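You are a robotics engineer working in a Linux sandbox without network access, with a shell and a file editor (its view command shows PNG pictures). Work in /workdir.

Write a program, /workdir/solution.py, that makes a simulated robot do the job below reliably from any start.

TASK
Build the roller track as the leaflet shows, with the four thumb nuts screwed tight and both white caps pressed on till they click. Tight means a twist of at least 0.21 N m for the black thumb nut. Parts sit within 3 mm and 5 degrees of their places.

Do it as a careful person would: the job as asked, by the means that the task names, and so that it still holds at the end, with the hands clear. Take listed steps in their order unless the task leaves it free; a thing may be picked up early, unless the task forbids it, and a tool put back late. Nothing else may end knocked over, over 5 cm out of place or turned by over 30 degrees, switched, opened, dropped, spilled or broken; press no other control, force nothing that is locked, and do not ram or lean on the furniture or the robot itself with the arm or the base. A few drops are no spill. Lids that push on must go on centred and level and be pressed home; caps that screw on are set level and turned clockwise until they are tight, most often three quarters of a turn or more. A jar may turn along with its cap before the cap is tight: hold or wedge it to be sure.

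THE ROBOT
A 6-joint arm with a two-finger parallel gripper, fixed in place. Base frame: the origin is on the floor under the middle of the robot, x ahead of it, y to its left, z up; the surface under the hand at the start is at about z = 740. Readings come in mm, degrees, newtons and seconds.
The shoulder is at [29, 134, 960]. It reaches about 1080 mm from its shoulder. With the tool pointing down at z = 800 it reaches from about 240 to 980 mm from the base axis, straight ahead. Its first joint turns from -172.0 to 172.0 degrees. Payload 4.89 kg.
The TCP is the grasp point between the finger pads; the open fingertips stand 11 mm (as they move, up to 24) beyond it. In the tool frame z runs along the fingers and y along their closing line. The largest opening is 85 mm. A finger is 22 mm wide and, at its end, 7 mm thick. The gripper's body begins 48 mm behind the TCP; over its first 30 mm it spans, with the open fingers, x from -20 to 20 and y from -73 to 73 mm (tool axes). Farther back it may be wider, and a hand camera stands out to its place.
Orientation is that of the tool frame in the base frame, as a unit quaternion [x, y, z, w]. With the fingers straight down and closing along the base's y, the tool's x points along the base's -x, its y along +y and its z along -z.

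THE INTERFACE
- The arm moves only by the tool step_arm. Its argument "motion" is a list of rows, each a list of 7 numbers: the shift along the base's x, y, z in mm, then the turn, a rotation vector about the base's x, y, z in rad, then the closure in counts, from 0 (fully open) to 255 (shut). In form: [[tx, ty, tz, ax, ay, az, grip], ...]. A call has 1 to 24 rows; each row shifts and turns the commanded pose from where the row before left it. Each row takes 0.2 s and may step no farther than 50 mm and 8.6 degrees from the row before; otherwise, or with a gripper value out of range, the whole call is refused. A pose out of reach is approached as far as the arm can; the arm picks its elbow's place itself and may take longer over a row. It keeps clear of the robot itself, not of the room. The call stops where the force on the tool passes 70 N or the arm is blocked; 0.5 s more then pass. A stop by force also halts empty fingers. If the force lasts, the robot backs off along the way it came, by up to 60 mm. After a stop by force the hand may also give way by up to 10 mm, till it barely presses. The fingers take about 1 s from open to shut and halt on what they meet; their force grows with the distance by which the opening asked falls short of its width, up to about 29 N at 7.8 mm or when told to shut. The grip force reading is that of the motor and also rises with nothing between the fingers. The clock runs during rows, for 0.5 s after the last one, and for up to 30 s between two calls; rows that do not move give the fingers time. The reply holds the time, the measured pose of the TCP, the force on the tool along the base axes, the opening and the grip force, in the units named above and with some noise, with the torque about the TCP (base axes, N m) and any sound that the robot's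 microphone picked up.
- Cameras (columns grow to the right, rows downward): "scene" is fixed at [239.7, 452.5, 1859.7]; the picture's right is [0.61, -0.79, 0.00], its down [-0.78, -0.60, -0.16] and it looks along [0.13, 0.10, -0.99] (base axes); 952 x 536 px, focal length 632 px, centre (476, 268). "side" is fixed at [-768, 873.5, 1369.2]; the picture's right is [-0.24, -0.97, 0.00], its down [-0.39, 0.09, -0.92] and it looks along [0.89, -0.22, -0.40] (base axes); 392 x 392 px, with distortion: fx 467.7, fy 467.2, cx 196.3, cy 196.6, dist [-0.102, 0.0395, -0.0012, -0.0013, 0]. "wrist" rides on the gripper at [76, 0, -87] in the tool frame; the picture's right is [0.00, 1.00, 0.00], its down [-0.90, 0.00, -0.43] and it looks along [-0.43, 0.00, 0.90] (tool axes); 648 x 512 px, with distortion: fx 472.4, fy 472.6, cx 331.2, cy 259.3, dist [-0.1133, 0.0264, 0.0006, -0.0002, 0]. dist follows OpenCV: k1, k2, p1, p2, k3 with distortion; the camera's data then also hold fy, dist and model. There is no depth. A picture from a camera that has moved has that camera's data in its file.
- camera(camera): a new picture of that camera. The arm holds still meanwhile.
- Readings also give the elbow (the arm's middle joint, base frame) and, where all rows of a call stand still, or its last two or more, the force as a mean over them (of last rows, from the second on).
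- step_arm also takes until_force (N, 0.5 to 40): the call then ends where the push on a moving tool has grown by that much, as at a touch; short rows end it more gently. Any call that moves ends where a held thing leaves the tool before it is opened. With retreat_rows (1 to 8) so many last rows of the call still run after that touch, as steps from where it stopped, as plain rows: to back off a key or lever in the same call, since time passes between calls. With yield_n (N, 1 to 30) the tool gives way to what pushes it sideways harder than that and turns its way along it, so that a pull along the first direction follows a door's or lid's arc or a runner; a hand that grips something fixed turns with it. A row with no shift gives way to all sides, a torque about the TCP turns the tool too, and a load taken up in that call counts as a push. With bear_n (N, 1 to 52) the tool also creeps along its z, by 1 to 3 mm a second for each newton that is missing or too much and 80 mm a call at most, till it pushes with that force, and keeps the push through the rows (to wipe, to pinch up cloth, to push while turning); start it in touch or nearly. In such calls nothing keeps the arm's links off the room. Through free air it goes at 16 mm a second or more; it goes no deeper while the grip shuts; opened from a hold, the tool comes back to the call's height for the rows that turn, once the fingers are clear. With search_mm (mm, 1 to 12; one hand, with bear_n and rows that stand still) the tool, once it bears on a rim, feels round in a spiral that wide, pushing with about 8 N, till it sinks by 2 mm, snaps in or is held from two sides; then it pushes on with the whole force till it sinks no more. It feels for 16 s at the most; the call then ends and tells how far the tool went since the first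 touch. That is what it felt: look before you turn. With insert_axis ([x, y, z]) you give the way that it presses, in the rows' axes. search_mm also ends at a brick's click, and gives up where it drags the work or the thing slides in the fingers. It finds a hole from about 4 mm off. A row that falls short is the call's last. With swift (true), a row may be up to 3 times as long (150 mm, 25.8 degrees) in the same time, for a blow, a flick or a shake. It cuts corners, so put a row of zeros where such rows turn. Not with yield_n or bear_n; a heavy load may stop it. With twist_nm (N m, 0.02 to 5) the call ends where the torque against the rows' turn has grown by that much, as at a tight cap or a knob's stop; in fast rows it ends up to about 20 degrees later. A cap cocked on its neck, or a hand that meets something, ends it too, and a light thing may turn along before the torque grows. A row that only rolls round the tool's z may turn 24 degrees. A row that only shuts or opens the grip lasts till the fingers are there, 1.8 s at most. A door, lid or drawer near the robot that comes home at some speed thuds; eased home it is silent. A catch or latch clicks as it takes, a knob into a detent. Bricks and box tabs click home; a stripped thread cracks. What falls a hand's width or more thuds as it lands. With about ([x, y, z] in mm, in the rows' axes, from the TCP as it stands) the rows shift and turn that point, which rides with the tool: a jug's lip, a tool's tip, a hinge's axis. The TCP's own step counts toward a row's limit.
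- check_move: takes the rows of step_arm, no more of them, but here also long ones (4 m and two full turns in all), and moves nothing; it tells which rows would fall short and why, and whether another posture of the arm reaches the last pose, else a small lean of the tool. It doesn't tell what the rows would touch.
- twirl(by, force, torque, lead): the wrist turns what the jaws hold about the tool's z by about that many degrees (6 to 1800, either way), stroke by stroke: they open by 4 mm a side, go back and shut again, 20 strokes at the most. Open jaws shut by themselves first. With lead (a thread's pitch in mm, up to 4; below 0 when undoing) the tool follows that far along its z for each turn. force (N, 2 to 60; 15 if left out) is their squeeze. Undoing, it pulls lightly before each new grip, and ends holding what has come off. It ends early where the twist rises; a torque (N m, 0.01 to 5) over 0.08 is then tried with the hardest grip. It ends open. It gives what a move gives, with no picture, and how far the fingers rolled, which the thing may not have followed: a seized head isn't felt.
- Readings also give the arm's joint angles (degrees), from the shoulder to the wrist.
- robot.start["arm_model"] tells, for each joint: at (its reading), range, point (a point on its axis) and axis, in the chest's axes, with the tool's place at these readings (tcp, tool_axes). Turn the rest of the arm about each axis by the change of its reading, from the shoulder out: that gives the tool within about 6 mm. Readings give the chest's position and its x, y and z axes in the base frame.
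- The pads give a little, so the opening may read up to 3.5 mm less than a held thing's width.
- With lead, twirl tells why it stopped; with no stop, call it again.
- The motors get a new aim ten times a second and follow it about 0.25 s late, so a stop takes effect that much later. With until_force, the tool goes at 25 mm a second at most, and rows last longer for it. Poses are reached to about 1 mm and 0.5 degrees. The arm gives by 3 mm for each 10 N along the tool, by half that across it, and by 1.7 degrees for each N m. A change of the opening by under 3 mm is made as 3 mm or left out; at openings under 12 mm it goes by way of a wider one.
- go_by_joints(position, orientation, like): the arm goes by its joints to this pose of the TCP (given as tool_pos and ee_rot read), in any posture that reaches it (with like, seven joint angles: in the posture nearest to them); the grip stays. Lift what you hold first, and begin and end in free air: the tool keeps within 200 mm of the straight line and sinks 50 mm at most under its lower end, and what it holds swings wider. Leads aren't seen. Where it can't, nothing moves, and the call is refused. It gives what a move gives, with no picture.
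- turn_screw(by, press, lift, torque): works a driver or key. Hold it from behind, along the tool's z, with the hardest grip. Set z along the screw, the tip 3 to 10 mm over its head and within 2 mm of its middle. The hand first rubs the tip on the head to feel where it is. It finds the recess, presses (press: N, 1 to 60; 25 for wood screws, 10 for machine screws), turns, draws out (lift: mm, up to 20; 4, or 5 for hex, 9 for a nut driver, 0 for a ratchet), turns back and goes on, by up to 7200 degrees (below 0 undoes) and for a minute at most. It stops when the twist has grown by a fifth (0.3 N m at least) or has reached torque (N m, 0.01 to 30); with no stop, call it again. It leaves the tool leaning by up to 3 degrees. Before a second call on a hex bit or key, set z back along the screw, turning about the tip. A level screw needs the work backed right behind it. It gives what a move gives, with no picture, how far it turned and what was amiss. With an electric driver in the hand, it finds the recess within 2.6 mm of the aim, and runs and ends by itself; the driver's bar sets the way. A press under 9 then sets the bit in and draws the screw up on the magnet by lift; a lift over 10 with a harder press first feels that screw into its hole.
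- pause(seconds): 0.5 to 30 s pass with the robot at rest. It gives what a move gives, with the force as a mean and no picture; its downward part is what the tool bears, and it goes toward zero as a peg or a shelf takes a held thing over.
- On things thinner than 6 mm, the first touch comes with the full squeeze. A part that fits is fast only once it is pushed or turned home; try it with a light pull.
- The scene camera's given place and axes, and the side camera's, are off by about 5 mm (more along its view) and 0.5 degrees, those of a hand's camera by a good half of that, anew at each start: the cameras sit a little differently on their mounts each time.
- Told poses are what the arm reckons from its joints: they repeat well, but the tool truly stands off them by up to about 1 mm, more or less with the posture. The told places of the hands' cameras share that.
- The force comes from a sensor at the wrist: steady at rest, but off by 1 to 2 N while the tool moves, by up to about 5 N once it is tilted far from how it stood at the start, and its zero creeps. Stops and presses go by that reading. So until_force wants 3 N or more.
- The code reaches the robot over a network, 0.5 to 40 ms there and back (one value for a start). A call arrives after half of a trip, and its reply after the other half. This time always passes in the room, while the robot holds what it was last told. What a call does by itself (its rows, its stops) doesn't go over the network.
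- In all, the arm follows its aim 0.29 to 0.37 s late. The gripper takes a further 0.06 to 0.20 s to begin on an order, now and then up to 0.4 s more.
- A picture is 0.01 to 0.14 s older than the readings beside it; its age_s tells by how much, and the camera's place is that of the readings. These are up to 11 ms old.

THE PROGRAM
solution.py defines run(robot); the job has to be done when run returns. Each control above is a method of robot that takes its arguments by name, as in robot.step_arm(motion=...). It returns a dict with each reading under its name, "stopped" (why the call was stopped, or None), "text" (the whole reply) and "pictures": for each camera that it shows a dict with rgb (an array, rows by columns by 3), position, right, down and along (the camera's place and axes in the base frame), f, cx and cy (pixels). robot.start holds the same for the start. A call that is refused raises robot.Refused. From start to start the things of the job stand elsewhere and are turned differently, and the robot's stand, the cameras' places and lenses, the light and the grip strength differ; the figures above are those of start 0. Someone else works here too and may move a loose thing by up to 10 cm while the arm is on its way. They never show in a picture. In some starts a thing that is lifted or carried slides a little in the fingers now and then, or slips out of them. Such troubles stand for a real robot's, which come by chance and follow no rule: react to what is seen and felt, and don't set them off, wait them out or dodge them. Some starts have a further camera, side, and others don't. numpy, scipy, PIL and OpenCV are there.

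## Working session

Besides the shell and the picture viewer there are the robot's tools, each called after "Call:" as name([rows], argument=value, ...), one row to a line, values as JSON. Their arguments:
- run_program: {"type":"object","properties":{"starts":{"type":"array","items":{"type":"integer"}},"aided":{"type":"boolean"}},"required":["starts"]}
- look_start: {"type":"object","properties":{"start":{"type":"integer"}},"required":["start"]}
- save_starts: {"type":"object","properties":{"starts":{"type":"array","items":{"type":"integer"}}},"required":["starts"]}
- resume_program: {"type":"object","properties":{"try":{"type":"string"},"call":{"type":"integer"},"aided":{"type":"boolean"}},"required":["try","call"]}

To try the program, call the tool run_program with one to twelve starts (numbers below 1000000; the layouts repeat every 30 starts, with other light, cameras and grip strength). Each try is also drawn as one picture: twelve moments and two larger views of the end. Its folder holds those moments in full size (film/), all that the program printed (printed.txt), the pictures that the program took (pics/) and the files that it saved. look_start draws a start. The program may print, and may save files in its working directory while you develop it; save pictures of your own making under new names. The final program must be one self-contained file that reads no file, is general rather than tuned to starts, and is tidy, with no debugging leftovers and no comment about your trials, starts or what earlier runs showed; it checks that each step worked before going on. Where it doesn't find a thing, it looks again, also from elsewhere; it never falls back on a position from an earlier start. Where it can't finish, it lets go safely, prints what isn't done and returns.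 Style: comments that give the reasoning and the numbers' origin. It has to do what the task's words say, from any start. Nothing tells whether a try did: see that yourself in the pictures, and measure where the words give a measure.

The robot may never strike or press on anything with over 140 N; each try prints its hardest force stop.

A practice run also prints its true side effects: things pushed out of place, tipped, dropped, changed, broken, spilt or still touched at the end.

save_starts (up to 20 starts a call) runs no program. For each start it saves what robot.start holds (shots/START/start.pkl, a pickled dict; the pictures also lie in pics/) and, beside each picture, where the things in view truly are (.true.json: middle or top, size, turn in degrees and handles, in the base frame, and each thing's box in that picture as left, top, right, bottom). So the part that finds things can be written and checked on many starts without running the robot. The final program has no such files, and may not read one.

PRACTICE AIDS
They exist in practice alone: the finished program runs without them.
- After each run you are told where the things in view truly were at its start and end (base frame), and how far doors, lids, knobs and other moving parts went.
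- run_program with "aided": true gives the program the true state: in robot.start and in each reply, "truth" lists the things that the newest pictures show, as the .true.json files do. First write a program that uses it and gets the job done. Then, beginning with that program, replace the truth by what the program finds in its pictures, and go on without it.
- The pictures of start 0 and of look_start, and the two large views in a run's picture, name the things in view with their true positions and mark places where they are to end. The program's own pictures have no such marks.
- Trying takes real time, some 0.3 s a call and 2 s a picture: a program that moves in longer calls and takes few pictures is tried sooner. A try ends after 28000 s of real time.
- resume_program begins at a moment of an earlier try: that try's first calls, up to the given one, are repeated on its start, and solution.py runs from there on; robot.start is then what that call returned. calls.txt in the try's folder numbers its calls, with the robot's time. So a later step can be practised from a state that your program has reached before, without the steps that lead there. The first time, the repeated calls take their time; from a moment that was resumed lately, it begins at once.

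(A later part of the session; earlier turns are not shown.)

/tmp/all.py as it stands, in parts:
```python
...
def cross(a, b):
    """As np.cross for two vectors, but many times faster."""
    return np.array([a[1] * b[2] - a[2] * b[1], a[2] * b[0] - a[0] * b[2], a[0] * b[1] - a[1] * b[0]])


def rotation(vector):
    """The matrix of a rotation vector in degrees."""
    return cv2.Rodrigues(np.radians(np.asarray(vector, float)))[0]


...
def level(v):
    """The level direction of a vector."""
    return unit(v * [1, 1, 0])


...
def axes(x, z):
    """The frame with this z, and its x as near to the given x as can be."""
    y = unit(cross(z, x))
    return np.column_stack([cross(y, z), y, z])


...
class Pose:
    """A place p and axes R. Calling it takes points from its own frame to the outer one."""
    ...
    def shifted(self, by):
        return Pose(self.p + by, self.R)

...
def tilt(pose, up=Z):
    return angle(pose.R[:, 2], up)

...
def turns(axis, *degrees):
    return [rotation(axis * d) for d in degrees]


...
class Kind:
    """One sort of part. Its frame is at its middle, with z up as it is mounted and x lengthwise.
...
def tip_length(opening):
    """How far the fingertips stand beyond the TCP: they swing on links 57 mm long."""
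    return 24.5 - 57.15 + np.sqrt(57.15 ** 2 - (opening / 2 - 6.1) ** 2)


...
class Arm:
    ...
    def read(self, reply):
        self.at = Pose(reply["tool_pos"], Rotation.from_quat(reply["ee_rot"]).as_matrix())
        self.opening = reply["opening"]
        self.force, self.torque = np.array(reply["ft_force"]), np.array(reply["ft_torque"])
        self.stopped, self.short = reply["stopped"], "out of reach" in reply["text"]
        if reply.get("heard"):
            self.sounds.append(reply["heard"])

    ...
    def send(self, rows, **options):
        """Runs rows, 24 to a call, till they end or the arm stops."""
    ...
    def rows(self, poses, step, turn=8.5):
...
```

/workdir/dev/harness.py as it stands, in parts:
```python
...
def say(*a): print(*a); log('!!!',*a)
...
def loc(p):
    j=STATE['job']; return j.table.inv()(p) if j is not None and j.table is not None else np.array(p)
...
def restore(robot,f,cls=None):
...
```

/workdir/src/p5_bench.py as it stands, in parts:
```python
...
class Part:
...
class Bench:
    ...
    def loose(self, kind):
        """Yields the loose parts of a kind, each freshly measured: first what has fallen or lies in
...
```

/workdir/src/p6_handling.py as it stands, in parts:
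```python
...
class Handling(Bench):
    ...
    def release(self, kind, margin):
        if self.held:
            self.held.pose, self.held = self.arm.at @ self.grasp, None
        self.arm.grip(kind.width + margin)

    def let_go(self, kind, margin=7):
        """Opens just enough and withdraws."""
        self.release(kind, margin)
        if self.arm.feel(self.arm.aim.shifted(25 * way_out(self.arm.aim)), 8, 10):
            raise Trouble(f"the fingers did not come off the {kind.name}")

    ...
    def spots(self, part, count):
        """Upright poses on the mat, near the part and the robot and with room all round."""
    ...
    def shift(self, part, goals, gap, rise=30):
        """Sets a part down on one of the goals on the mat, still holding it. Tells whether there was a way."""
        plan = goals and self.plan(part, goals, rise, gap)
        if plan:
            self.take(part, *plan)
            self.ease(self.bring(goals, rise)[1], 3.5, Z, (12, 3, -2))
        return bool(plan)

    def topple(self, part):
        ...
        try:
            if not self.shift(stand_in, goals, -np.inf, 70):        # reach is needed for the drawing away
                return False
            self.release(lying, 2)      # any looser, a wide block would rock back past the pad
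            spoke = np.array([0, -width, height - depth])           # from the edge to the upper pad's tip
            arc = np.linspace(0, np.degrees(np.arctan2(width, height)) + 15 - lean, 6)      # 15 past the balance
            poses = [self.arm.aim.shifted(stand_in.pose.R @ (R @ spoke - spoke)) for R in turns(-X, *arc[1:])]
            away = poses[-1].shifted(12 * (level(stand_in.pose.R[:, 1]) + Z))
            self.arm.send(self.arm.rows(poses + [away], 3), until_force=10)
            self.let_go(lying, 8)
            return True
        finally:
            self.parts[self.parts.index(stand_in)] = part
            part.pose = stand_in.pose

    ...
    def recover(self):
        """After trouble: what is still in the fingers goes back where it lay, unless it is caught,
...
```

```bash
cd /workdir && grep -v "op 85\|TRUE\|^> \|fit\[inspect\|fit\[take" runs/031_start91/log.txt | sed -n '/!!! end stop tilt 90/,$p' | grep -v "'until_force': 6" | sed 's/until_force/uf/' | cut -c1-150 | awk 'NR<=17 || NR>46'
```

```text
!!! end stop tilt 90 [-196.89 -129.31   -5.64] [69.17 69.44 69.69]
< plan [0.7s] tool [-196.91 -129.37   16.3 ] tilt 0 roll 8 pitch 0 grasp [ 0.    0.   21.94] margin 16
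   #249 t633/295 2  at [-196.8 -129.7   61.4] F [-0.  -0.2  0.4] T [ 0.03 -0.    0.02] op 62.4/0 
   #253 t640/299 2  at [-197.1 -130.    16.6] F [-0.4 -0.2  0.6] T [ 0.01 -0.06  0.03] op 46.1/28 
   #254 t644/301 5 {'uf': 8} at [-196.6 -129.7  102.8] F [-0.1 -0.1 -0.7] T [-0.01 -0.02  0.  ] op 46.1/28 
   #255 t647/302 8  at [-203.4 -130.5   93.9] F [-0.6 -0.4  1. ] T [ 0.01 -0.17  0.  ] op 46.1/29 
  fit[has_slid] end stop 0.90 [-214.5  -129.99   75.88] [-24.55  22.29 -87.73] d=[ 0.17 -0.74  1.23] [ 0.03 -1.53 -0.13]
   #257 t648/304 4  at [-203.8 -131.4   91.8] F [-0.6 -0.5  1. ] T [-0.01 -0.18  0.02] op 46.1/28 
  fit[has_slid] end stop 0.93 [-215.32 -129.89   72.79] [-22.46  24.36 -88.07] d=[-0.46  0.22 -1.17] [-0.02  1.17  0.1 ]
   #259 t650/305 4  at [-203.9 -130.9   93.2] F [-0.5 -0.9  1.3] T [ 0.04 -0.18 -0.03] op 46.1/29 
  fit[has_slid] end stop 0.91 [-214.92 -130.46   75.45] [-24.62  22.29 -87.59] d=[ 0.46 -0.24  1.28] [ 0.04 -1.27 -0.09]
   #261 t654/308 15 {'uf': 3.5} at [-204.  -130.9   34.4] F [-0.8 -0.4  1. ] T [-0.02 -0.22  0.01] op 46.1/29 
   #262 t655/309 3 {'uf': 3.5} at [-204.  -131.1   25.7] F [-0.6  0.   0.9] T [-0.07 -0.18  0.03] op 46.1/28 
   #263 t656/310 2 {'uf': 3.5} at [-204.  -131.1   25.2] F [-0.9 -0.2  2.3] T [-0.02 -0.21 -0.02] op 46.1/28 stopped in row 2: FORCE
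   #264 t657/310 2  at [-203.9 -131.    25.2] F [-0.8 -0.4  1.8] T [ 0.03 -0.2  -0.01] op 48.5/0 
   #265 t663/312 24 {'uf': 10} at [-154.9 -131.1   48.4] F [-0.8 -0.5  1.1] T [-0.02 -0.16 -0.02] op 48.5/0 
   #266 t664/312 2 {'uf': 10} at [-151.1 -131.1   52.8] F [-0.6 -0.5  1. ] T [-0.02 -0.15 -0.01] op 48.5/0 
   #312 t746/358 5 {'uf': 8} at [-221.2 -129.7  103.9] F [-0.  -0.7 -0.4] T [ 0.07 -0.01 -0.01] op 46.1/29 
   #313 t749/359 8  at [-204.  -129.8   94. ] F [-0.4 -0.7  1.1] T [ 0.01 -0.17 -0.01] op 46.1/28 
  fit[has_slid] end stop 0.92 [-215.3  -130.03   75.88] [-24.49  22.1  -87.14] d=[ 0.08 -0.89  1.26] [-0.03 -1.62 -0.04]
   #315 t750/361 4  at [-204.  -130.3   92. ] F [-0.8 -0.6  0.7] T [-0.02 -0.21  0.  ] op 46.1/28 
  fit[has_slid] end stop 0.94 [-215.87 -129.58   72.83] [-22.74  24.49 -88.17] d=[-0.52  0.37 -1.38] [-0.03  1.37 -0.03]
   #317 t752/362 4  at [-203.2 -129.9   94.2] F [-0.9 -0.5  1.2] T [-0.01 -0.24  0.02] op 46.1/28 
  fit[has_slid] end stop 0.94 [-214.6  -130.06   75.88] [-24.24  23.   -87.65] d=[ 0.38 -0.25  1.1 ] [ 0.02 -1.09 -0.05]
   #319 t756/365 15 {'uf': 3.5} at [-203.2 -130.    35.4] F [-0.6 -0.6  1. ] T [-0.   -0.18  0.  ] op 46.1/29 
   #320 t757/366 3 {'uf': 3.5} at [-203.3 -129.9   26.2] F [-0.8 -0.6  1.3] T [-0.01 -0.23 -0.01] op 46.1/28 
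   #321 t758/367 2 {'uf': 3.5} at [-203.4 -130.    25.1] F [-0.8 -0.6  2.3] T [-0.04 -0.24 -0.02] op 46.1/29 stopped in row 2: FORCE
   #322 t759/368 2  at [-203.4 -130.    25.1] F [-0.6 -0.6  2. ] T [-0.   -0.2  -0.01] op 48.5/0 
   #323 t765/369 24 {'uf': 10} at [-153.7 -130.6   48.6] F [-0.8 -0.4  1.4] T [-0.04 -0.19  0.  ] op 48.5/0 
   #324 t766/370 2 {'uf': 10} at [-150.4 -130.4   52.5] F [-0.8 -0.2  1.7] T [-0.05 -0.21  0.01] op 48.5/0 
   #325 t767/370 2  at [-150.4 -130.4   52.5] F [-0.8 -0.4  1.7] T [-0.02 -0.18  0.  ] op 54.4/0 
   #326 t769/371 3 {'uf': 8} at [-137.6 -129.6   73.9] F [-0.6 -0.8  1.2] T [ 0.04 -0.13 -0.04] op 54.4/0 
!!!   topple True
   #327 t770/371 2  at [-137.7 -129.8  107.1] F [-0.3 -0.4  1.2] T [-0.03 -0.1   0.  ] op 54.4/0 
< inspect [6.3s] True [-220.84 -129.38   -5.52] [69.66 68.35 68.67]
!!! end stop tilt 90 [-220.84 -129.38   -5.52] [69.66 68.35 68.67]
< inspect [5.2s] True [-330.28  -50.84   -5.15] [ 0.09 -0.18 89.98]
!!! guide bar tilt 0 [-330.28  -50.84   -5.15] [ 0.09 -0.18 89.98]
< plan [0.3s] tool [-330.31  -50.92   19.28] tilt 0 roll 16 pitch 0 grasp [ 0.    0.   24.43] margin 16
   #341 t795/386 2  at [-330.3  -51.2   65.6] F [-0.1 -0.3  0.6] T [ 0.03 -0.03  0.03] op 33.7/0 
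   #345 t801/389 2  at [-330.6  -50.8   19. ] F [ 0.3 -0.3  1. ] T [0.18 0.01 0.  ] op 18.0/28 
   #346 t805/391 5 {'uf': 8} at [-330.9  -50.5  104.9] F [ 0.3 -0.1 -0.8] T [0.01 0.05 0.01] op 18.0/29 
   #347 t807/393 8  at [-337.5  -54.5   87.9] F [-0.8 -0.6  0.9] T [-0.01 -0.22  0.02] op 18.0/29 
  fit[has_slid] guide bar 0.97 [-350.88  -54.43   65.91] [-23.57  23.31 -87.82] d=[ 0.01 -0.61 -1.74] [ 0.04 -0.49 -0.11]
   #349 t809/394 4  at [-336.5  -55.7   89.8] F [-0.5 -0.5  0.9] T [-0.01 -0.18  0.02] op 18.0/28 
  fit[has_slid] guide bar 0.97 [-350.29  -55.76   67.59] [-23.73  23.1  -87.73] d=[ 0.01 -0.01 -0.21] [ 0.   -0.22  0.01]
   #351 t812/397 15 {'uf': 3.5} at [-336.9  -55.4   31.4] F [-0.6 -0.8  1. ] T [ 0.02 -0.22 -0.01] op 18.0/28 
   #352 t814/397 3 {'uf': 3.5} at [-336.2  -54.4   22.4] F [-0.6 -0.2  1. ] T [-0.05 -0.21  0.03] op 18.0/29 
   #353 t815/399 2 {'uf': 3.5} at [-336.7  -55.3   19. ] F [-0.4 -0.2  1.7] T [ 0.01 -0.18  0.05] op 18.0/28 stopped in row 2: FORCE
   #354 t817/400 2  at [-336.7  -55.2   18.9] F [-0.4 -0.3  1.6] T [-0.04 -0.17  0.02] op 20.4/0 
   #355 t820/401 11 {'uf': 10} at [-313.6  -55.    34.3] F [-0.6 -0.4  1.5] T [-0.04 -0.18  0.  ] op 20.4/0 
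   #356 t821/401 2  at [-313.6  -55.    34.3] F [-0.7 -0.6  1.6] T [-0.   -0.2  -0.02] op 26.4/0 
   #357 t823/402 3 {'uf': 8} at [-301.4  -55.2   55.5] F [-0.4 -0.4  1.3] T [-0.04 -0.12  0.01] op 26.4/0 
!!!   topple True
   #358 t824/402 3  at [-301.5  -55.2  102.7] F [-0.5 -0.6  1.4] T [-0.   -0.16 -0.03] op 26.4/0 
< inspect [7.2s] True [-355.12  -54.65   -6.14] [ 0.15 -0.03 90.05]
!!! guide bar tilt 0 [-355.12  -54.65   -6.14] [ 0.15 -0.03 90.05]
< plan [0.3s] tool [-355.09  -54.7    18.28] tilt 0 roll 18 pitch 0 grasp [ 0.    0.   24.43] margin 16
   #366 t842/413 2  at [-356.1  -54.7   62.9] F [-0.3 -0.3  0.6] T [ 0.01 -0.08  0.02] op 33.7/0 
   #370 t848/416 2  at [-354.7  -54.1   18.1] F [ 0.1 -0.4  0.9] T [-0.18 -0.03  0.02] op 18.0/29 
   #371 t852/418 5 {'uf': 8} at [-354.3  -54.4  105.4] F [ 0.1 -0.4 -0.8] T [0.04 0.01 0.01] op 18.0/29 
   #372 t854/419 8  at [-337.7  -54.9   88.8] F [-1.  -0.8  1.3] T [ 0.01 -0.28 -0.01] op 18.0/29 
  fit[has_slid] guide bar 0.97 [-350.87  -55.29   67.35] [-23.86  23.15 -87.88] d=[ 0.01 -0.63 -0.94] [ 0.04 -0.62 -0.2 ]
   #374 t856/421 4  at [-336.5  -54.5   87.9] F [-0.9 -0.4  0.9] T [-0.05 -0.25  0.03] op 18.0/29 
  fit[has_slid] guide bar 0.98 [-349.56  -54.87   66.83] [-23.62  23.94 -87.91] d=[0.   0.03 0.25] [-0.    0.36 -0.04]
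   #376 t860/424 15 {'uf': 3.5} at [-337.4  -54.5   31.4] F [-0.6 -0.1  1.1] T [-0.07 -0.21  0.02] op 18.0/29 
   #377 t861/424 3 {'uf': 3.5} at [-337.   -54.8   22.5] F [-0.9 -0.4  1.2] T [-0.04 -0.28  0.02] op 18.0/29 
   #378 t862/426 2 {'uf': 3.5} at [-336.4  -54.7   18.2] F [-0.6 -0.4  1.5] T [-0.02 -0.21  0.04] op 18.0/29 stopped in row 2: FORCE
   #379 t863/427 2  at [-336.7  -54.7   18.4] F [-0.6 -0.3  2.2] T [ 0.01 -0.2  -0.01] op 20.4/1 
   #380 t866/429 11 {'uf': 10} at [-313.8  -54.5   33.8] F [-1.2 -0.1  1.5] T [-0.07 -0.24  0.01] op 20.4/0 
   #381 t868/429 2  at [-313.8  -54.5   33.8] F [-1.1 -0.5  1.5] T [-0.01 -0.22 -0.02] op 26.4/0 
   #382 t869/430 3 {'uf': 8} at [-301.2  -54.5   54.9] F [-0.9 -0.4  1.6] T [-0.05 -0.22  0.01] op 26.4/0 
!!!   topple True
   #383 t871/430 3  at [-301.   -54.5  103. ] F [-0.8 -0.3  1. ] T [-0.03 -0.14 -0.01] op 26.4/0 
< inspect [6.9s] True [-336.71  -55.79   -4.24] [69.58 69.28 69.12]
!!! guide bar tilt 90 [-336.71  -55.79   -4.24] [69.58 69.28 69.12]
< plan [0.3s] tool [-336.62  -55.83   21.23] tilt 0 roll 17 pitch 0 grasp [ 0.    0.   25.47] margin 16
   #391 t888/441 2  at [-337.4  -56.9   66.2] F [-0.3  0.   0.7] T [-0.03 -0.04  0.02] op 32.5/0 
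   #395 t894/444 2  at [-336.7  -56.4   21.1] F [-0.2  0.1  0.8] T [ 0.01 -0.05  0.04] op 16.0/29 
   #396 t899/447 5 {'uf': 8} at [-336.6  -56.2  108.2] F [-0.4 -0.1 -0.6] T [-0.02 -0.05  0.01] op 16.0/29 
   #397 t901/448 8  at [-337.2  -55.2   89.6] F [-0.8 -0.1  0.9] T [-0.07 -0.23  0.03] op 16.0/29 
  fit[has_slid] guide bar 0.97 [-351.68  -55.01   66.2 ] [-24.56  22.55 -87.55] d=[ 0.02 -0.7  -2.32] [ 0.05 -0.79 -0.14]
   #399 t903/450 4  at [-335.5  -56.4   91.7] F [-0.8 -0.1  1.1] T [-0.05 -0.25  0.04] op 16.0/29 
  fit[has_slid] guide bar 0.97 [-350.43  -55.31   67.84] [-23.51  23.35 -87.8 ] d=[ 0.01  0.03 -0.27] [-0.   -0.26 -0.02]
   #401 t906/452 15 {'uf': 3.5} at [-335.3  -56.    33.2] F [-0.6  0.2  0.9] T [-0.11 -0.22  0.05] op 16.0/28 
   #402 t908/453 3 {'uf': 3.5} at [-335.5  -55.9   24.3] F [-0.9 -0.1  1. ] T [-0.08 -0.24  0.04] op 16.0/29 
   #403 t909/455 2 {'uf': 3.5} at [-335.2  -55.5   20.6] F [-0.9 -0.1  1.4] T [-0.01 -0.21  0.07] op 16.0/29 stopped in row 2: FORCE
   #404 t911/456 2  at [-335.   -55.5   20.6] F [-1.  -0.1  1.9] T [-0.06 -0.25  0.02] op 18.4/0 
   #405 t914/457 11 {'uf': 10} at [-314.3  -56.4   33.9] F [-0.8 -0.1  1.5] T [-0.08 -0.22  0.03] op 18.4/0 
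   #406 t915/457 2  at [-314.3  -56.3   33.9] F [-1.   0.1  1.4] T [-0.08 -0.23  0.04] op 24.5/0 
   #407 t917/458 3 {'uf': 8} at [-301.9  -55.9   56. ] F [-1.   0.   1.8] T [-0.09 -0.26  0.02] op 24.5/0 
!!!   topple True
   #408 t918/458 3  at [-302.   -55.7  102.3] F [-0.9 -0.2  1.5] T [-0.04 -0.18  0.02] op 24.5/0 
< inspect [7.4s] True [-353.71  -54.78   -4.72] [69.76 69.18 68.94]
!!! guide bar tilt 90 [-353.71  -54.78   -4.72] [69.76 69.18 68.94]
< plan [0.4s] tool [-353.58  -54.83   20.74] tilt 0 roll 18 pitch 0 grasp [ 0.    0.   25.47] margin 16
   #416 t936/470 2  at [-353.   -54.5   66.9] F [-0.7 -0.1  0.7] T [-0.03 -0.1   0.04] op 32.5/0 
   #420 t942/473 2  at [-354.   -54.7   21.6] F [-0.2 -0.2  1.3] T [ 0.16 -0.02  0.03] op 16.0/29 
   #421 t946/476 5 {'uf': 8} at [-353.8  -55.   108.8] F [-0.5 -0.1 -0.7] T [-0.02 -0.08  0.01] op 16.0/28 
   #422 t948/477 8  at [-336.5  -54.6   90.4] F [-1.1 -0.1  1. ] T [-0.08 -0.29  0.03] op 16.0/29 
  fit[has_slid] guide bar 0.97 [-351.08  -54.61   66.64] [-23.76  22.74 -87.54] d=[ 0.02 -0.64 -1.57] [ 0.04 -0.74 -0.11]
   #424 t950/479 4  at [-336.2  -55.2   91.9] F [-1.  -0.1  1.3] T [-0.04 -0.28  0.  ] op 16.0/28 
  fit[has_slid] guide bar 0.97 [-350.53  -55.24   68.22] [-23.51  23.57 -87.96] d=[0.01 0.03 0.17] [-0.    0.2  -0.03]
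   #426 t954/481 15 {'uf': 3.5} at [-336.5  -55.5   33.5] F [-1.1 -0.5  1. ] T [-0.   -0.27  0.01] op 16.0/29 
   #427 t955/482 3 {'uf': 3.5} at [-335.6  -54.7   24.2] F [-1.1 -0.4  1.1] T [-0.01 -0.3   0.  ] op 16.0/28 
   #428 t957/484 2 {'uf': 3.5} at [-335.4  -54.7   20.6] F [-0.9 -0.4  1.9] T [ 0.23 -0.3  -0.1 ] op 16.0/29 stopped in row 2: FORCE
   #429 t958/485 2  at [-335.5  -54.8   20.7] F [-1.  -0.7  2. ] T [ 0.01 -0.27 -0.02] op 18.4/1 
   #430 t961/487 11 {'uf': 10} at [-315.   -54.8   34.7] F [-1.1 -0.4  1.7] T [-0.03 -0.25  0.01] op 18.4/0 
   #431 t962/488 2  at [-315.   -54.7   34.8] F [-1.1 -0.3  1.5] T [-0.02 -0.25  0.01] op 24.5/0 
   #432 t964/489 3 {'uf': 8} at [-302.4  -55.3   56. ] F [-1.2 -0.4  1.4] T [-0.03 -0.24  0.  ] op 24.5/0 
!!!   topple True
   #433 t965/489 3  at [-302.4  -55.   102.4] F [-1.1 -0.4  1.7] T [-0.02 -0.23 -0.01] op 24.5/0 
   #434 t967/490 2  at [-302.4  -55.   102.4] F [-1.  -0.3  1.6] T [-0.04 -0.21  0.  ] op 84.8/0 
   #435 t971/491 16  at [-279.   -13.   140.7] F [-0.6 -0.4  0.6] T [ 0.02 -0.11 -0.01] op 84.8/0 
   #437 t973/493 7  at [-344.3 -106.8  156.7] F [ 0.6 -0.8  0.4] T [0.04 0.02 0.01] op 84.8/0 
< inspect [7.9s] True [-338.41  -54.99   -5.5 ] [ 0.29  0.08 89.7 ]
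!!! guide bar tilt 0 [-338.41  -54.99   -5.5 ] [ 0.29  0.08 89.7 ]
```

```bash
cd /workdir && cat > dev/topple_x.py <<'E'
from harness import *
class J(Job):
    P=dict(depth=7,lean=30,loose=2,fwd=0,grow=0,past=15)
    def topple(self, part):
        P=self.P; depth,lean=P['depth'],P['lean']
        kind, (_, y, z) = part.kind, part.pose.R.T
        on_side = abs(y[2]) > abs(z[2])
        up, fall = (np.sign(y[2]) * y, -z) if on_side else (-z, y)
        length, width, height = 2 * kind.half[[0, 2, 1] if on_side else [0, 1, 2]]
        lying = Kind(kind.name, kind.colour, 1, (length, width, height), band=(height / 2 - depth, height / 2), lies=[],
                     alike=turns(Z, 0) if on_side and kind is RAIL else END_FOR_END)
        stand_in = Part(lying, Pose(part.pose.p, axes(cross(fall, up), up)))
        roll = rotation(X * -lean)
        lift = -(lying.corners @ roll[2]).min() - kind.half[2]
        goals = [(cost, spot @ Pose(lift * Z, end @ roll)) for cost, spot in self.spots(part, 12) for end in END_FOR_END]
        self.parts[self.parts.index(part)] = stand_in
        try:
            if not self.shift(stand_in, goals, -np.inf, 70): return False
            g=self.grasp.inv(); ov=height/2-g(tip_length(width)*Z)[2]
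            self.release(lying, P['loose'])
            spoke = np.array([0, -width, height - depth/2])
            arc = np.linspace(0, np.degrees(np.arctan2(width, height)) + P['past'] - lean, 8)
            ahead=level(stand_in.pose.R[:, 1])
            poses = [self.arm.aim.shifted(stand_in.pose.R @ (R @ spoke - spoke)+ahead*(P['fwd']+P['grow']*i/7)) for i,R in enumerate(turns(-X, *arc))]
            away = poses[-1].shifted(12 * (ahead + Z))
            self.arm.send(self.arm.rows(poses + [away], 3), until_force=10)
            self.let_go(lying, 8)
            return round(ov,1),round(tilt(g,-Z)),(self.table.inv()(stand_in.pose.p)).round(),(ahead@self.table.R).round()
        finally:
            self.parts[self.parts.index(stand_in)] = part
            part.pose = stand_in.pose
def trials(job,kind,Ps):
    part=next(job.loose(kind))
    for P in Ps:
        try:
            for _ in range(3):
                if tilt(part.pose)>45: break
                job.P=dict(depth=7,lean=30,loose=2,fwd=3,grow=3,past=15); part.pose=part.pose@Pose(R=rotation(X*180)); job.topple(part); part=next(job.loose(kind))
            job.P=dict(zip(('depth','lean','loose','fwd','grow','past'),P)); r=job.topple(part)
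            part=next(job.loose(kind)); say(kind.name,P,r,'-> tilt',round(tilt(part.pose)),loc(part.pose.p).round())
        except Trouble as e: say(P,e); job.recover(); part=next(job.loose(kind))
E
cat > solution.py <<'E'
import sys; sys.path.insert(0,'/workdir/dev')
from topple_x import *
def run(robot):
    job=restore(robot,'/workdir/runs/028_start91/cp_0.pk',J); job.arm.closure=0; job.arm.read(robot.start); job.arm.aim=job.arm.at
    job.stale=True
    trials(job,STOP,[(7,30,1,3,3,15),(7,30,1,5,8,15),(6,36,1,3,3,15),(6,36,1,5,8,15),(5,41,1,3,3,15),(5,41,1,5,8,15),(5,41,0,2,0,15),(7,30,0,2,0,15)])
E
```

```text
(no output)
```

Call:
resume_program(try="028_start91", call=94)

```text
start 91: the program ran to its end; ended at 910 s after 357 calls; force stops 0; side effects: none; picture: runs/032_start91/film.png
truly, at the start (base frame, mm): notched rail middle [448.0, 759.0, 764.0], turned -135.0 degrees; guide bar middle [373.0, 840.0, 760.0], turned 45.0 degrees; notched rail middle [443.0, 836.0, 764.0], turned -139.0 degrees; guide bar middle [254.0, 906.0, 756.0], turned -117.0 degrees; track roller middle [722.0, 291.0, 766.0], turned 45.0 degrees; track roller middle [761.0, 330.0, 766.0], turned 45.0 degrees; track roller middle [800.0, 368.0, 766.0], turned 45.0 degrees; track roller middle [839.0, 407.0, 766.0], turned 45.0 degrees; track roller middle [878.0, 446.0, 766.0], turned 45.0 degrees; track roller middle [916.0, 485.0, 766.0], turned 45.0 degrees; end stop middle [617.0, 462.0, 775.0], turned 45.0 degrees; black thumb nut middle [354.0, 599.0, 753.0], turned -76.0 degrees; black thumb nut middle [463.0, 623.0, 760.0], turned 96.0 degrees; black thumb nut middle [459.0, 528.0, 760.0], turned 13.0 degrees; black thumb nut middle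 [531.0, 487.0, 760.0], turned 120.0 degrees; pin cap middle [619.0, 389.0, 760.0], turned 32.0 degrees
truly, at the end (base frame, mm): notched rail middle [709.0, 724.0, 778.0], turned -39.0 degrees; guide bar middle [374.0, 840.0, 760.0], turned 45.0 degrees; notched rail middle [438.0, 791.0, 761.0], turned -136.0 degrees; guide bar middle [254.0, 906.0, 756.0], turned -117.0 degrees; track roller middle [722.0, 291.0, 766.0], turned 45.0 degrees; track roller middle [761.0, 330.0, 766.0], turned 45.0 degrees; track roller middle [800.0, 369.0, 766.0], turned 45.0 degrees; track roller middle [839.0, 408.0, 766.0], turned 45.0 degrees; track roller middle [878.0, 447.0, 766.0], turned 45.0 degrees; track roller middle [917.0, 485.0, 766.0], turned 45.0 degrees; end stop middle [652.0, 504.0, 760.0], turned 36.0 degrees; black thumb nut middle [354.0, 599.0, 753.0], turned -77.0 degrees; black thumb nut middle [463.0, 623.0, 760.0], turned 96.0 degrees; black thumb nut middle [459.0, 528.0, 760.0], turned 13.0 degrees; black thumb nut middle [531.0, 487.0, 760.0], turned 120.0 degrees; pin cap middle [620.0, 389.0, 760.0], turned 32.0 degrees
end stop (7, 30, 1, 3, 3, 15) (np.float64(8.3), 0, array([ 100., -145.,    5.]), array([ 0., -1.,  0.])) -> tilt 90 [ 100. -138.   -6.]
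end stop (7, 30, 1, 5, 8, 15) (np.float64(8.2), 0, array([ 100., -130.,    5.]), array([ 0., -1.,  0.])) -> tilt 90 [ 100. -124.   -6.]
(6, 36, 1, 3, 3, 15) the fingers did not get round the end stop
(6, 36, 1, 5, 8, 15) the fingers did not get round the end stop
(5, 41, 1, 3, 3, 15) the fingers did not get round the end stop
(5, 41, 1, 5, 8, 15) the fingers did not get round the end stop
(5, 41, 0, 2, 0, 15) the fingers did not get round the end stop
(7, 30, 0, 2, 0, 15) the fingers did not get round the end stop
```

```bash
cd /workdir && grep -v "op 85\|TRUE\|^> \|fit\[inspect\|^     " runs/032_start91/log.txt | sed -n '/(7, 30, 1, 5, 8/,$p' | sed 's/until_force/uf/' | cut -c1-170 | head -42; grep "< follow_plate\|^< plan" runs/032_start91/log.txt | cut -c1-150
```

```text
!!! end stop (7, 30, 1, 5, 8, 15) (np.float64(8.2), 0, array([ 100., -130.,    5.]), array([ 0., -1.,  0.])) -> tilt 90 [ 100. -124.   -6.]
< plan [1.8s] tool [ 100.32 -123.74   20.16] tilt 0 roll 75 pitch 0 grasp [ 0.    0.   25.94] margin 16
  fit[take] end stop 0.99 [ 100.55 -123.49   -5.94] [0.1  0.18 0.04] d=[ 0.23  0.1  -0.16] [-0.23  0.21 -0.  ]
   #164 t403/123 2  at [ 100.7 -123.7   65.4] F [-0.   0.   0.1] T [-0.03  0.    0.01] op 62.4/0 
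   #165 t405/124 7 {'uf': 6} at [ 100.6 -123.4   40.7] F [0.1 0.3 0.4] T [-0.06  0.03  0.02] op 62.4/0 
   #166 t407/124 4 {'uf': 6} at [  99.8 -124.1   28.5] F [-0.4 -0.3  0.3] T [ 0.02 -0.04  0.01] op 62.4/0 
   #167 t408/125 3 {'uf': 6} at [ 100.2 -124.1   20.3] F [0.  0.1 0.7] T [-0.04  0.01  0.  ] op 62.4/0 
   #168 t410/127 2  at [ 100.9 -130.5   27.5] F [ -0.5 -14.6  12. ] T [-0.23  0.13  0.  ] op 21.2/28 
   #169 t412/129 2  at [ 100.9 -129.5   26.4] F [-0.  -2.9  1.5] T [0.04 0.03 0.03] op 62.1/0 
   #170 t414/129 3 {'uf': 8} at [ 100.4 -124.    44.9] F [ 0.   0.  -0.1] T [-0.01  0.01  0.  ] op 62.1/0 
! take: the fingers did not get round the end stop
!!! (6, 36, 1, 3, 3, 15) the fingers did not get round the end stop
   #171 t415/130 2  at [ 100.4 -123.9   45. ] F [-0.   0.  -0.1] T [-0.03  0.01  0.  ] op 62.1/0 
   #172 t418/131 3 {'uf': 8} at [ 100.5 -124.    92.2] F [ 0.1 -0.1  0. ] T [ 0.01  0.01 -0.02] op 62.1/0 
   #173 t419/131 2  at [ 100.4 -124.1   92. ] F [-0.1 -0.2  0. ] T [ 0.05 -0.04 -0.02] op 62.1/0 
  fit[glance] base plate 0.95 [-0.71  1.26  0.  ] [0.   0.   0.54] d=[-0.71  1.26  0.  ] [0.   0.   0.54]
  fit[glance] base plate 0.94 [-0.68  1.58 -0.  ] [ 0.   -0.    0.61] d=[-0.4  -0.45 -0.  ] [-0.   -0.    0.04]
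< follow_plate [3.9s] [-0.28  2.04  0.  ] [0.   0.   0.57]
< survey [15.4s] 
< inspect [10.3s] True [ 100.93 -118.21   -5.61] [90.49 -0.07  0.63]
< plan [1.8s] tool [ 100.73 -118.44   20.34] tilt 1 roll -105 pitch 0 grasp [ 0.    0.   25.94] margin 16
  fit[take] end stop 0.93 [ 100.83 -118.69   -5.95] [ 0.46 -0.06  0.53] d=[-0.1  -0.48 -0.34] [-0.04  0.38  0.18]
   #199 t472/174 2  at [ 100.6 -118.6   64.9] F [-0.  -0.   0.2] T [0.01 0.01 0.02] op 62.1/0 
   #200 t474/174 7 {'uf': 6} at [ 100.5 -118.5   40.9] F [0.2 0.1 0.1] T [-0.04  0.06  0.01] op 62.1/0 
   #201 t476/175 4 {'uf': 6} at [ 100.5 -118.4   28.4] F [ 0.1 -0.5  0.2] T [0.06 0.04 0.04] op 62.1/0 
   #202 t477/175 3 {'uf': 6} at [ 100.5 -118.6   19.9] F [0.3 0.1 0.1] T [-0.03  0.06  0.02] op 62.1/0 
   #203 t479/178 2  at [ 101.2 -124.4   26.4] F [  0.5 -16.2  12.2] T [-0.16  0.05  0.17] op 27.2/24 
   #204 t482/181 2  at [ 101.  -125.8   27.5] F [ 0.1 -3.9  2. ] T [0.04 0.01 0.01] op 62.4/0 
   #205 t484/181 3 {'uf': 8} at [ 100.4 -119.3   44.8] F [-0.  -0.3 -0.2] T [0.02 0.01 0.01] op 62.4/0 
! take: the fingers did not get round the end stop
!!! (6, 36, 1, 5, 8, 15) the fingers did not get round the end stop
   #206 t485/182 2  at [ 100.4 -119.3   44.8] F [ 0.1 -0.  -0.3] T [-0.   -0.01  0.02] op 62.4/0 
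   #207 t488/183 3 {'uf': 8} at [ 100.5 -119.1   91.7] F [-0.1  0.1 -0.1] T [0.   0.   0.01] op 62.4/0 
   #208 t489/183 2  at [ 100.6 -119.    91.6] F [ 0.   0.1 -0.2] T [0.   0.03 0.  ] op 62.4/0 
  fit[glance] base plate 0.95 [-0.89  3.32  0.  ] [0.   0.   1.02] d=[-0.59  1.29  0.  ] [-0.   -0.    0.45]
  fit[glance] base plate 0.96 [-0.71  3.49  0.  ] [0.   0.   1.09] d=[-0.25 -0.61  0.  ] [-0.    0.    0.05]
< follow_plate [4.4s] [-0.47  4.1   0.  ] [0.   0.   1.04]
< survey [15.2s] 
< inspect [9.9s] False [ 100.94 -102.07  -20.16] [-3.92 -0.32  1.09]
< inspect [6.4s] True [ 101.25 -115.27   -6.05] [90.91  0.76  1.09]
< plan [1.5s] tool [ 101.15 -115.7    20.89] tilt 1 roll 74 pitch 0 grasp [ 0.    0.   26.94] margin 16
  fit[take] end stop 0.99 [ 101.76 -115.37   -5.7 ] [0.37 0.29 1.24] d=[ 0.51 -0.11  0.34] [-0.54  0.5   0.06]
< plan [0.8s] tool [ 109.62 -145.37   48.4 ] tilt 0 roll 74 pitch 0 grasp [ 0.    0.   39.47] margin 16
< plan [1.1s] tool [  99.9  -162.57   16.06] tilt 0 roll 74 pitch 0 grasp [ 0.    0.   21.94] margin 16
< plan [1.2s] tool [ 100.11 -137.85   16.16] tilt 0 roll 75 pitch 0 grasp [ 0.    0.   21.94] margin 16
< plan [1.8s] tool [ 100.32 -123.74   20.16] tilt 0 roll 75 pitch 0 grasp [ 0.    0.   25.94] margin 16
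< follow_plate [3.9s] [-0.28  2.04  0.  ] [0.   0.   0.57]
< plan [1.8s] tool [ 100.73 -118.44   20.34] tilt 1 roll -105 pitch 0 grasp [ 0.    0.   25.94] margin 16
< follow_plate [4.4s] [-0.47  4.1   0.  ] [0.   0.   1.04]
< plan [1.5s] tool [ 101.15 -115.7    20.89] tilt 1 roll 74 pitch 0 grasp [ 0.    0.   26.94] margin 16
< follow_plate [22.3s] [-0.5  6.5 -0. ] [-0.    0.    1.65]
< plan [2.8s] tool [ 102.07 -112.77   21.34] tilt 1 roll 74 pitch 0 grasp [ 0.    0.   26.94] margin 16
< follow_plate [23.3s] [-1.32 10.69 -0.  ] [-0.01  0.    2.88]
< plan [1.8s] tool [ 102.72 -106.28   21.14] tilt 0 roll -107 pitch 0 grasp [ 0.    0.   26.94] margin 16
< follow_plate [24.0s] [-1.86 16.95 -0.01] [-0.01  0.    4.47]
< plan [2.4s] tool [103.64 -97.35  21.79] tilt 0 roll 71 pitch 0 grasp [ 0.    0.   27.44] margin 16
< follow_plate [5.2s] [-2.57 21.09 -0.01] [-0.01  0.    5.59]
```

```bash
cd /workdir; ls; ls src dev; wc -l src/*.py; cat build
```

```text
F
L
__pycache__
build
dev
pics
runs
shots
solution.py
src
start0
dev:
__pycache__
base.py
cal.pk
crop.py
driver.py
geo.py
harness.py
mont.py
plantest.py
plates.pk
rect.py
topple_x.py
unused.py
util.py
vis.py

src:
p1_geometry.py
p2_kit.py
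p3_vision.py
p4_arm.py
p5_bench.py
p6_handling.py
p7_job.py
  127 src/p1_geometry.py
  148 src/p2_kit.py
  219 src/p3_vision.py
  147 src/p4_arm.py
  377 src/p5_bench.py
  298 src/p6_handling.py
  291 src/p7_job.py
 1607 total
#!/bin/bash
# ./build final|dev : writes solution.py
cd /workdir
if [ "$1" = final ]; then cat src/p*.py > solution.py; else cp dev/driver.py solution.py; fi
python -m py_compile solution.py && awk 'length>120{print FILENAME": "FNR": too long"}' src/p*.py; wc -l solution.py
```

```bash
cd /workdir; cat src/p1*.py src/p2*.py
```

```text
"""Builds the roller track: rails, rollers, guide bars, thumb nuts, end stop and caps, in the leaflet's order.

The scene camera only shows where the mat lies. All else is measured with the wrist camera, by fitting
the edges of simple models of the parts to pictures from several sides. Parts are set in by feel, and
each step is checked, by sight or by force, before the next. After any trouble the table is looked at
anew and the step is tried again.
"""
import contextlib
import functools
import itertools

import cv2
import numpy as np
from scipy.spatial.transform import Rotation

# ---------------------------------------------------------------------------------------------
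# Geometry (mm and degrees throughout)
# ---------------------------------------------------------------------------------------------

X, Y, Z = np.eye(3)


def unit(v):
    return v / np.maximum(np.linalg.norm(v, axis=-1, keepdims=True), 1e-12)


def cross(a, b):
    """As np.cross for two vectors, but many times faster."""
    return np.array([a[1] * b[2] - a[2] * b[1], a[2] * b[0] - a[0] * b[2], a[0] * b[1] - a[1] * b[0]])


def rotation(vector):
    """The matrix of a rotation vector in degrees."""
    return cv2.Rodrigues(np.radians(np.asarray(vector, float)))[0]


def rotation_vector(R):
    return np.degrees(Rotation.from_matrix(R).as_rotvec())


def level(v):
    """The level direction of a vector."""
    return unit(v * [1, 1, 0])


def angle(a, b):
    return np.degrees(np.arctan2(np.linalg.norm(cross(a, b)), a @ b))


def bearing(a, b):
    """The turn about the vertical that leads from direction a to direction b."""
    return np.degrees(np.arctan2(cross(a, b)[2], a[:2] @ b[:2]))


def swing(a, b):
    """The least rotation that takes direction a to direction b."""
    axis = cross(a, b)
    if np.linalg.norm(axis) < 1e-9:
        axis = cross(a, X if abs(a[0]) < 0.9 else Y)
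    return rotation(unit(axis) * angle(a, b))


def axes(x, z):
    """The frame with this z, and its x as near to the given x as can be."""
    y = unit(cross(z, x))
    return np.column_stack([cross(y, z), y, z])


def ramp(value, low, high):
    return np.clip((value - low) / (high - low), 0, 1)


class Pose:
    """A place p and axes R. Calling it takes points from its own frame to the outer one."""

    def __init__(self, p=(0, 0, 0), R=np.eye(3)):
        self.p, self.R = np.array(p, float), np.array(R, float)

    def __call__(self, points):
        return np.asarray(points, float) @ self.R.T + self.p

    def __matmul__(self, other):
        return Pose(self(other.p), self.R @ other.R)

    def inv(self):
        return Pose(-self.R.T @ self.p, self.R.T)

    def shifted(self, by):
        return Pose(self.p + by, self.R)

    def turned(self, R, about):
        return Pose(about + R @ (self.p - about), R @ self.R)

    def nudged(self, x):
        """Moved along (x[:3]) and turned about (x[3:]) its own axes."""
        return self @ Pose(x[:3], rotation(x[3:]))


def box(xs, ys, zs):
    return np.array(list(itertools.product(xs, ys, zs)), float)


def ring(radius, z, x=0, y=0):
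    a = np.linspace(0, 2 * np.pi, 32, endpoint=False)
    return np.column_stack([x + radius * np.cos(a), y + radius * np.sin(a), np.full(32, z)])


def rectangle(xs, ys, z):
    return box(xs, ys, [z])[[0, 1, 3, 2]]


def lathe(*profile):
    """The corners of a round body about z, from (radius, z) pairs."""
    return np.vstack([ring(radius, z) for radius, z in profile])


def box_distance(points, pose, half):
    outside = np.abs((points - pose.p) @ pose.R) - half
    return np.linalg.norm(np.maximum(outside, 0), axis=-1) + np.minimum(outside.max(-1), 0)


def within(points, xs, ys):
    return (xs[0] < points[..., 0]) & (points[..., 0] < xs[1]) & (ys[0] < points[..., 1]) & (points[..., 1] < ys[1])


def tilt(pose, up=Z):
    return angle(pose.R[:, 2], up)

# ---------------------------------------------------------------------------------------------
# The kit and the hand, as measured in close pictures
# ---------------------------------------------------------------------------------------------

# The plate's frame: origin in the middle of its top, x towards the two pins, y towards the leaflet.
PLATE = (155.5, 97.5)
MAT_X, MAT_Y = (-430, 430), (-225, 115)
TABLE_X, TABLE_Y = (-600, 600), (-260, 600)
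MAT_Z, TABLE_Z = -14, -26
PLATE_OVER_FLOOR = 766                  # the table's 740 and the 26 above
STUD_X, STUD_Y, STUD_TOP = 140, 85, 49
PIN_Y, PIN_TOP = 28, 55
NOTCHES = (-112.5, -67.5, -22.5, 22.5, 67.5, 112.5)


def turns(axis, *degrees):
    return [rotation(axis * d) for d in degrees]


def both(first, then):
    return [b @ a for a in first for b in then]


class Kind:
    """One sort of part. Its frame is at its middle, with z up as it is mounted and x lengthwise.

    band     the range of z in which the pads are to hold it; they always close along its y
    holds    the places along it at which it may be held, towards the camera's side of the hand
    lies     the rotations in which it may be found lying
    alike    the rotations that leave it the same
    axis     the axis that it is round about, if any
    hulls    the convex pieces that make its outline
    creases  closed lines on its faces, each with the face's normal; holes the same for dark patches
    """

    def __init__(self, name, colour, count, size, band, lies, alike, holds=(0,), axis=None,
                 hulls=None, creases=(), holes=()):
        self.name, self.colour, self.count, self.half = name, colour, count, np.array(size) / 2
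        self.band, self.holds, self.lies, self.alike, self.axis = band, holds, lies, alike, axis
        self.corners = box(*zip(-self.half, self.half))
        self.hulls, self.creases, self.holes = hulls or [self.corners], creases, holes
        self.points = np.vstack(self.hulls)
        self.width = size[1]


def block(name, colour, count, size, hole_x, notches=(), **more):
    x, y, z = np.array(size) / 2
    holes = [(ring(4.7, side * z, end * hole_x), side * Z) for side in (1, -1) for end in (1, -1)]
    creases = [(rectangle((-x, x), (-y, y), side * z), side * Z) for side in (1, -1)]
    creases += [(rectangle((-x, x), (-z, z), side * y)[:, [0, 2, 1]], side * Y) for side in (1, -1)]
    # A notch runs in by 11 from the rail's +y side. It is 12 wide at the top and 8.6 below, and 12 deep.
    for at, side in itertools.product(notches, (1, -1)):
        creases += [(box([at + 6 * side], (y - 10, y - 3), [z]), Z), (box([at + 4.3 * side], [y], (z - 3, z - 10)), Y)]
    return Kind(name, colour, count, size, creases=creases, holes=holes, **more)


def end_ring(end):
    """The upper side of the black ring, 3 wide, at one end of a roller's tube."""
    arc = ring(12.5, 71 * end)[np.arange(-5, 6), ::-1]
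    return np.vstack([arc, arc[::-1] + 3 * end * X]), Z


END_FOR_END = turns(Z, 0, 180)
ANY_SPIN = turns(Z, *range(0, 360, 15))
ANY_WAY_UP = turns(X, 0, 180) + both(turns(X, 45, 90), ANY_SPIN[::3])
RAIL = block("rail", "blue", 2, (304, 18, 24), STUD_X, NOTCHES, band=(-6, 12), holds=(0, 45, -45),
             lies=both(turns(X, 0, 90, -90, 180), END_FOR_END), alike=turns(Z, 0))
BAR = block("guide bar", "yellow", 2, (304, 18, 16), STUD_X, band=(0, 8), holds=(0, 45, -45),
            lies=turns(X, 0, 90), alike=END_FOR_END)
STOP = block("end stop", "red", 1, (90, 16, 46), PIN_Y, band=(10, 23), lies=turns(X, 0, 90), alike=END_FOR_END)
NUT = Kind("thumb nut", "black", 4, (29.5, 29.5, 16), band=(-3, 8), lies=ANY_WAY_UP, alike=ANY_SPIN, axis=Z,
           hulls=[lathe((14.75, -3), (14.75, 8)), lathe((8, -8), (8, -3))],
           holes=[(ring(4.25, 8), Z), (ring(4.25, -8), -Z)])
CAP = Kind("cap", "white", 2, (16, 16, 17), band=(-8.5, 5.5), holds=(0, 5), lies=ANY_WAY_UP, alike=ANY_SPIN, axis=Z,
           hulls=[lathe((8, -8.5), (8, 5.5), (5, 8.5))], holes=[(ring(4.2, -8.5), -Z)])
ROLLER = Kind("roller", "steel", 6, (172, 25, 25), band=(-7, 7), lies=turns(X, 0), axis=X,
              alike=both(END_FOR_END, turns(X, 0, *range(-30, 31, 4))), holes=[end_ring(1), end_ring(-1)],
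              hulls=[lathe((12.5, -71), (12.5, 71))[:, ::-1], lathe((4, -86), (4, 86))[:, ::-1]])
KINDS = (RAIL, BAR, STOP, ROLLER, NUT, CAP)
BASE = Kind("base plate", "grey", 1, (2 * PLATE[0], 2 * PLATE[1], -MAT_Z), band=None, lies=None, alike=None,
            hulls=[rectangle((-PLATE[0], PLATE[0]), (-PLATE[1], PLATE[1]), 0)])       # its top, whose edges are sharp


def solids(*spans):
    """(middle, half sizes) of boxes that are given by their ranges in x, y and z."""
    return [(Pose(np.mean(span, 1)), np.ptp(span, axis=1) / 2) for span in spans]


# The table, the mat and the cradle's two wooden sides stay put; the plate, with its posts, can slide.
FURNITURE = solids((TABLE_X, TABLE_Y, (TABLE_Z - 80, TABLE_Z)), (MAT_X, MAT_Y, (-60, MAT_Z)),
                   *[((x - 4, x + 4), (-210, 100), (MAT_Z, 5)) for x in (225, 385)])
POSTS = [(x * STUD_X, y * STUD_Y, STUD_TOP) for x in (1, -1) for y in (1, -1)]
POSTS += [(STUD_X, y * PIN_Y, PIN_TOP) for y in (1, -1)]
# All that the finished track can hide of the plate's edges: rails with bars, nuts, and the end stop.
TRACK = [box((-152, 152), (y - 9, y + 9), (0, 40)) for y in (STUD_Y, -STUD_Y)]
TRACK += [box((x - 15, x + 15), (y - 15, y + 15), (45, 56)) for x, y, _ in POSTS[:4]]
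TRACK += [box((STUD_X - 8, STUD_X + 8), (-45, 45), (0, 63))]
FITTINGS = solids(((-PLATE[0], PLATE[0]), (-PLATE[1], PLATE[1]), (-60, 0)),
                  *[((x - 4, x + 4), (y - 4, y + 4), (0, top)) for x, y, top in POSTS])

STEEPEST = 67                           # leaning farther, the gripper's body meets the table

# The wrist camera in the tool's frame, as the robot tells it.
CAMERA = Pose((76.4, 0.05, -86.7), [[0, -0.90266, -0.43036], [1, 0, 0], [0, -0.43036, 0.90266]])


def tip_length(opening):
    """How far the fingertips stand beyond the TCP: they swing on links 57 mm long."""
    return 24.5 - 57.15 + np.sqrt(57.15 ** 2 - (opening / 2 - 6.1) ** 2)


def finger_hulls(opening):
    """Pad, back, knuckle and links of both fingers, each as the corners of a sheared box."""
    h, t = opening / 2, tip_length(opening)

    def piece(width, z0, ys0, z1, ys1):
        return np.vstack([box((-width, width), ys0, [z0]), box((-width, width), ys1, [z1])])

    pieces = [piece(11, t, (h, h + 7), t - 38, (h, h + 7)),
              piece(8, t - 5, (h + 7, h + 12), t - 38, (h + 7, h + 16)),
              piece(20, t - 36, (h + 1, h + 19), t - 52, (h + 1, h + 19)),
              piece(20, t - 46, (h + 3, h + 33), -85, (8, 52 + h / 2))]
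    return [corners * [1, side, 1] for side in (1, -1) for corners in pieces]


def fill(corners, spacing):
    """Points on the skin of a sheared box, at most `spacing` apart."""
    grid = corners.reshape(2, 2, 2, 3)
    for axis in range(3):
        first, last = np.split(grid, 2, axis)
        n = int(np.linalg.norm(last - first, axis=-1).max() / spacing) + 2
        grid = np.concatenate([first + t * (last - first) for t in np.linspace(0, 1, n)], axis)
    skin = np.ones(grid.shape[:3], bool)
    skin[1:-1, 1:-1, 1:-1] = False
    return grid[skin]


@functools.lru_cache(None)
def finger_points(opening):
    # Pads and backs come near the studs, 8 thick, so their points lie closer than that.
    return np.vstack([fill(hull, 6 if i % 4 < 2 else 14) for i, hull in enumerate(finger_hulls(opening))])


# Balls (x, y, z, radius) round the gripper's body, the camera and the wrist, in the tool's frame.
HAND_BALLS = np.array([[0, 0, -115, 42], [0, 0, -150, 42], [0, 0, -190, 48], [0, 0, -242, 62],
                       [85, 0, -105, 32], [50, 0, -130, 25]], float)
```

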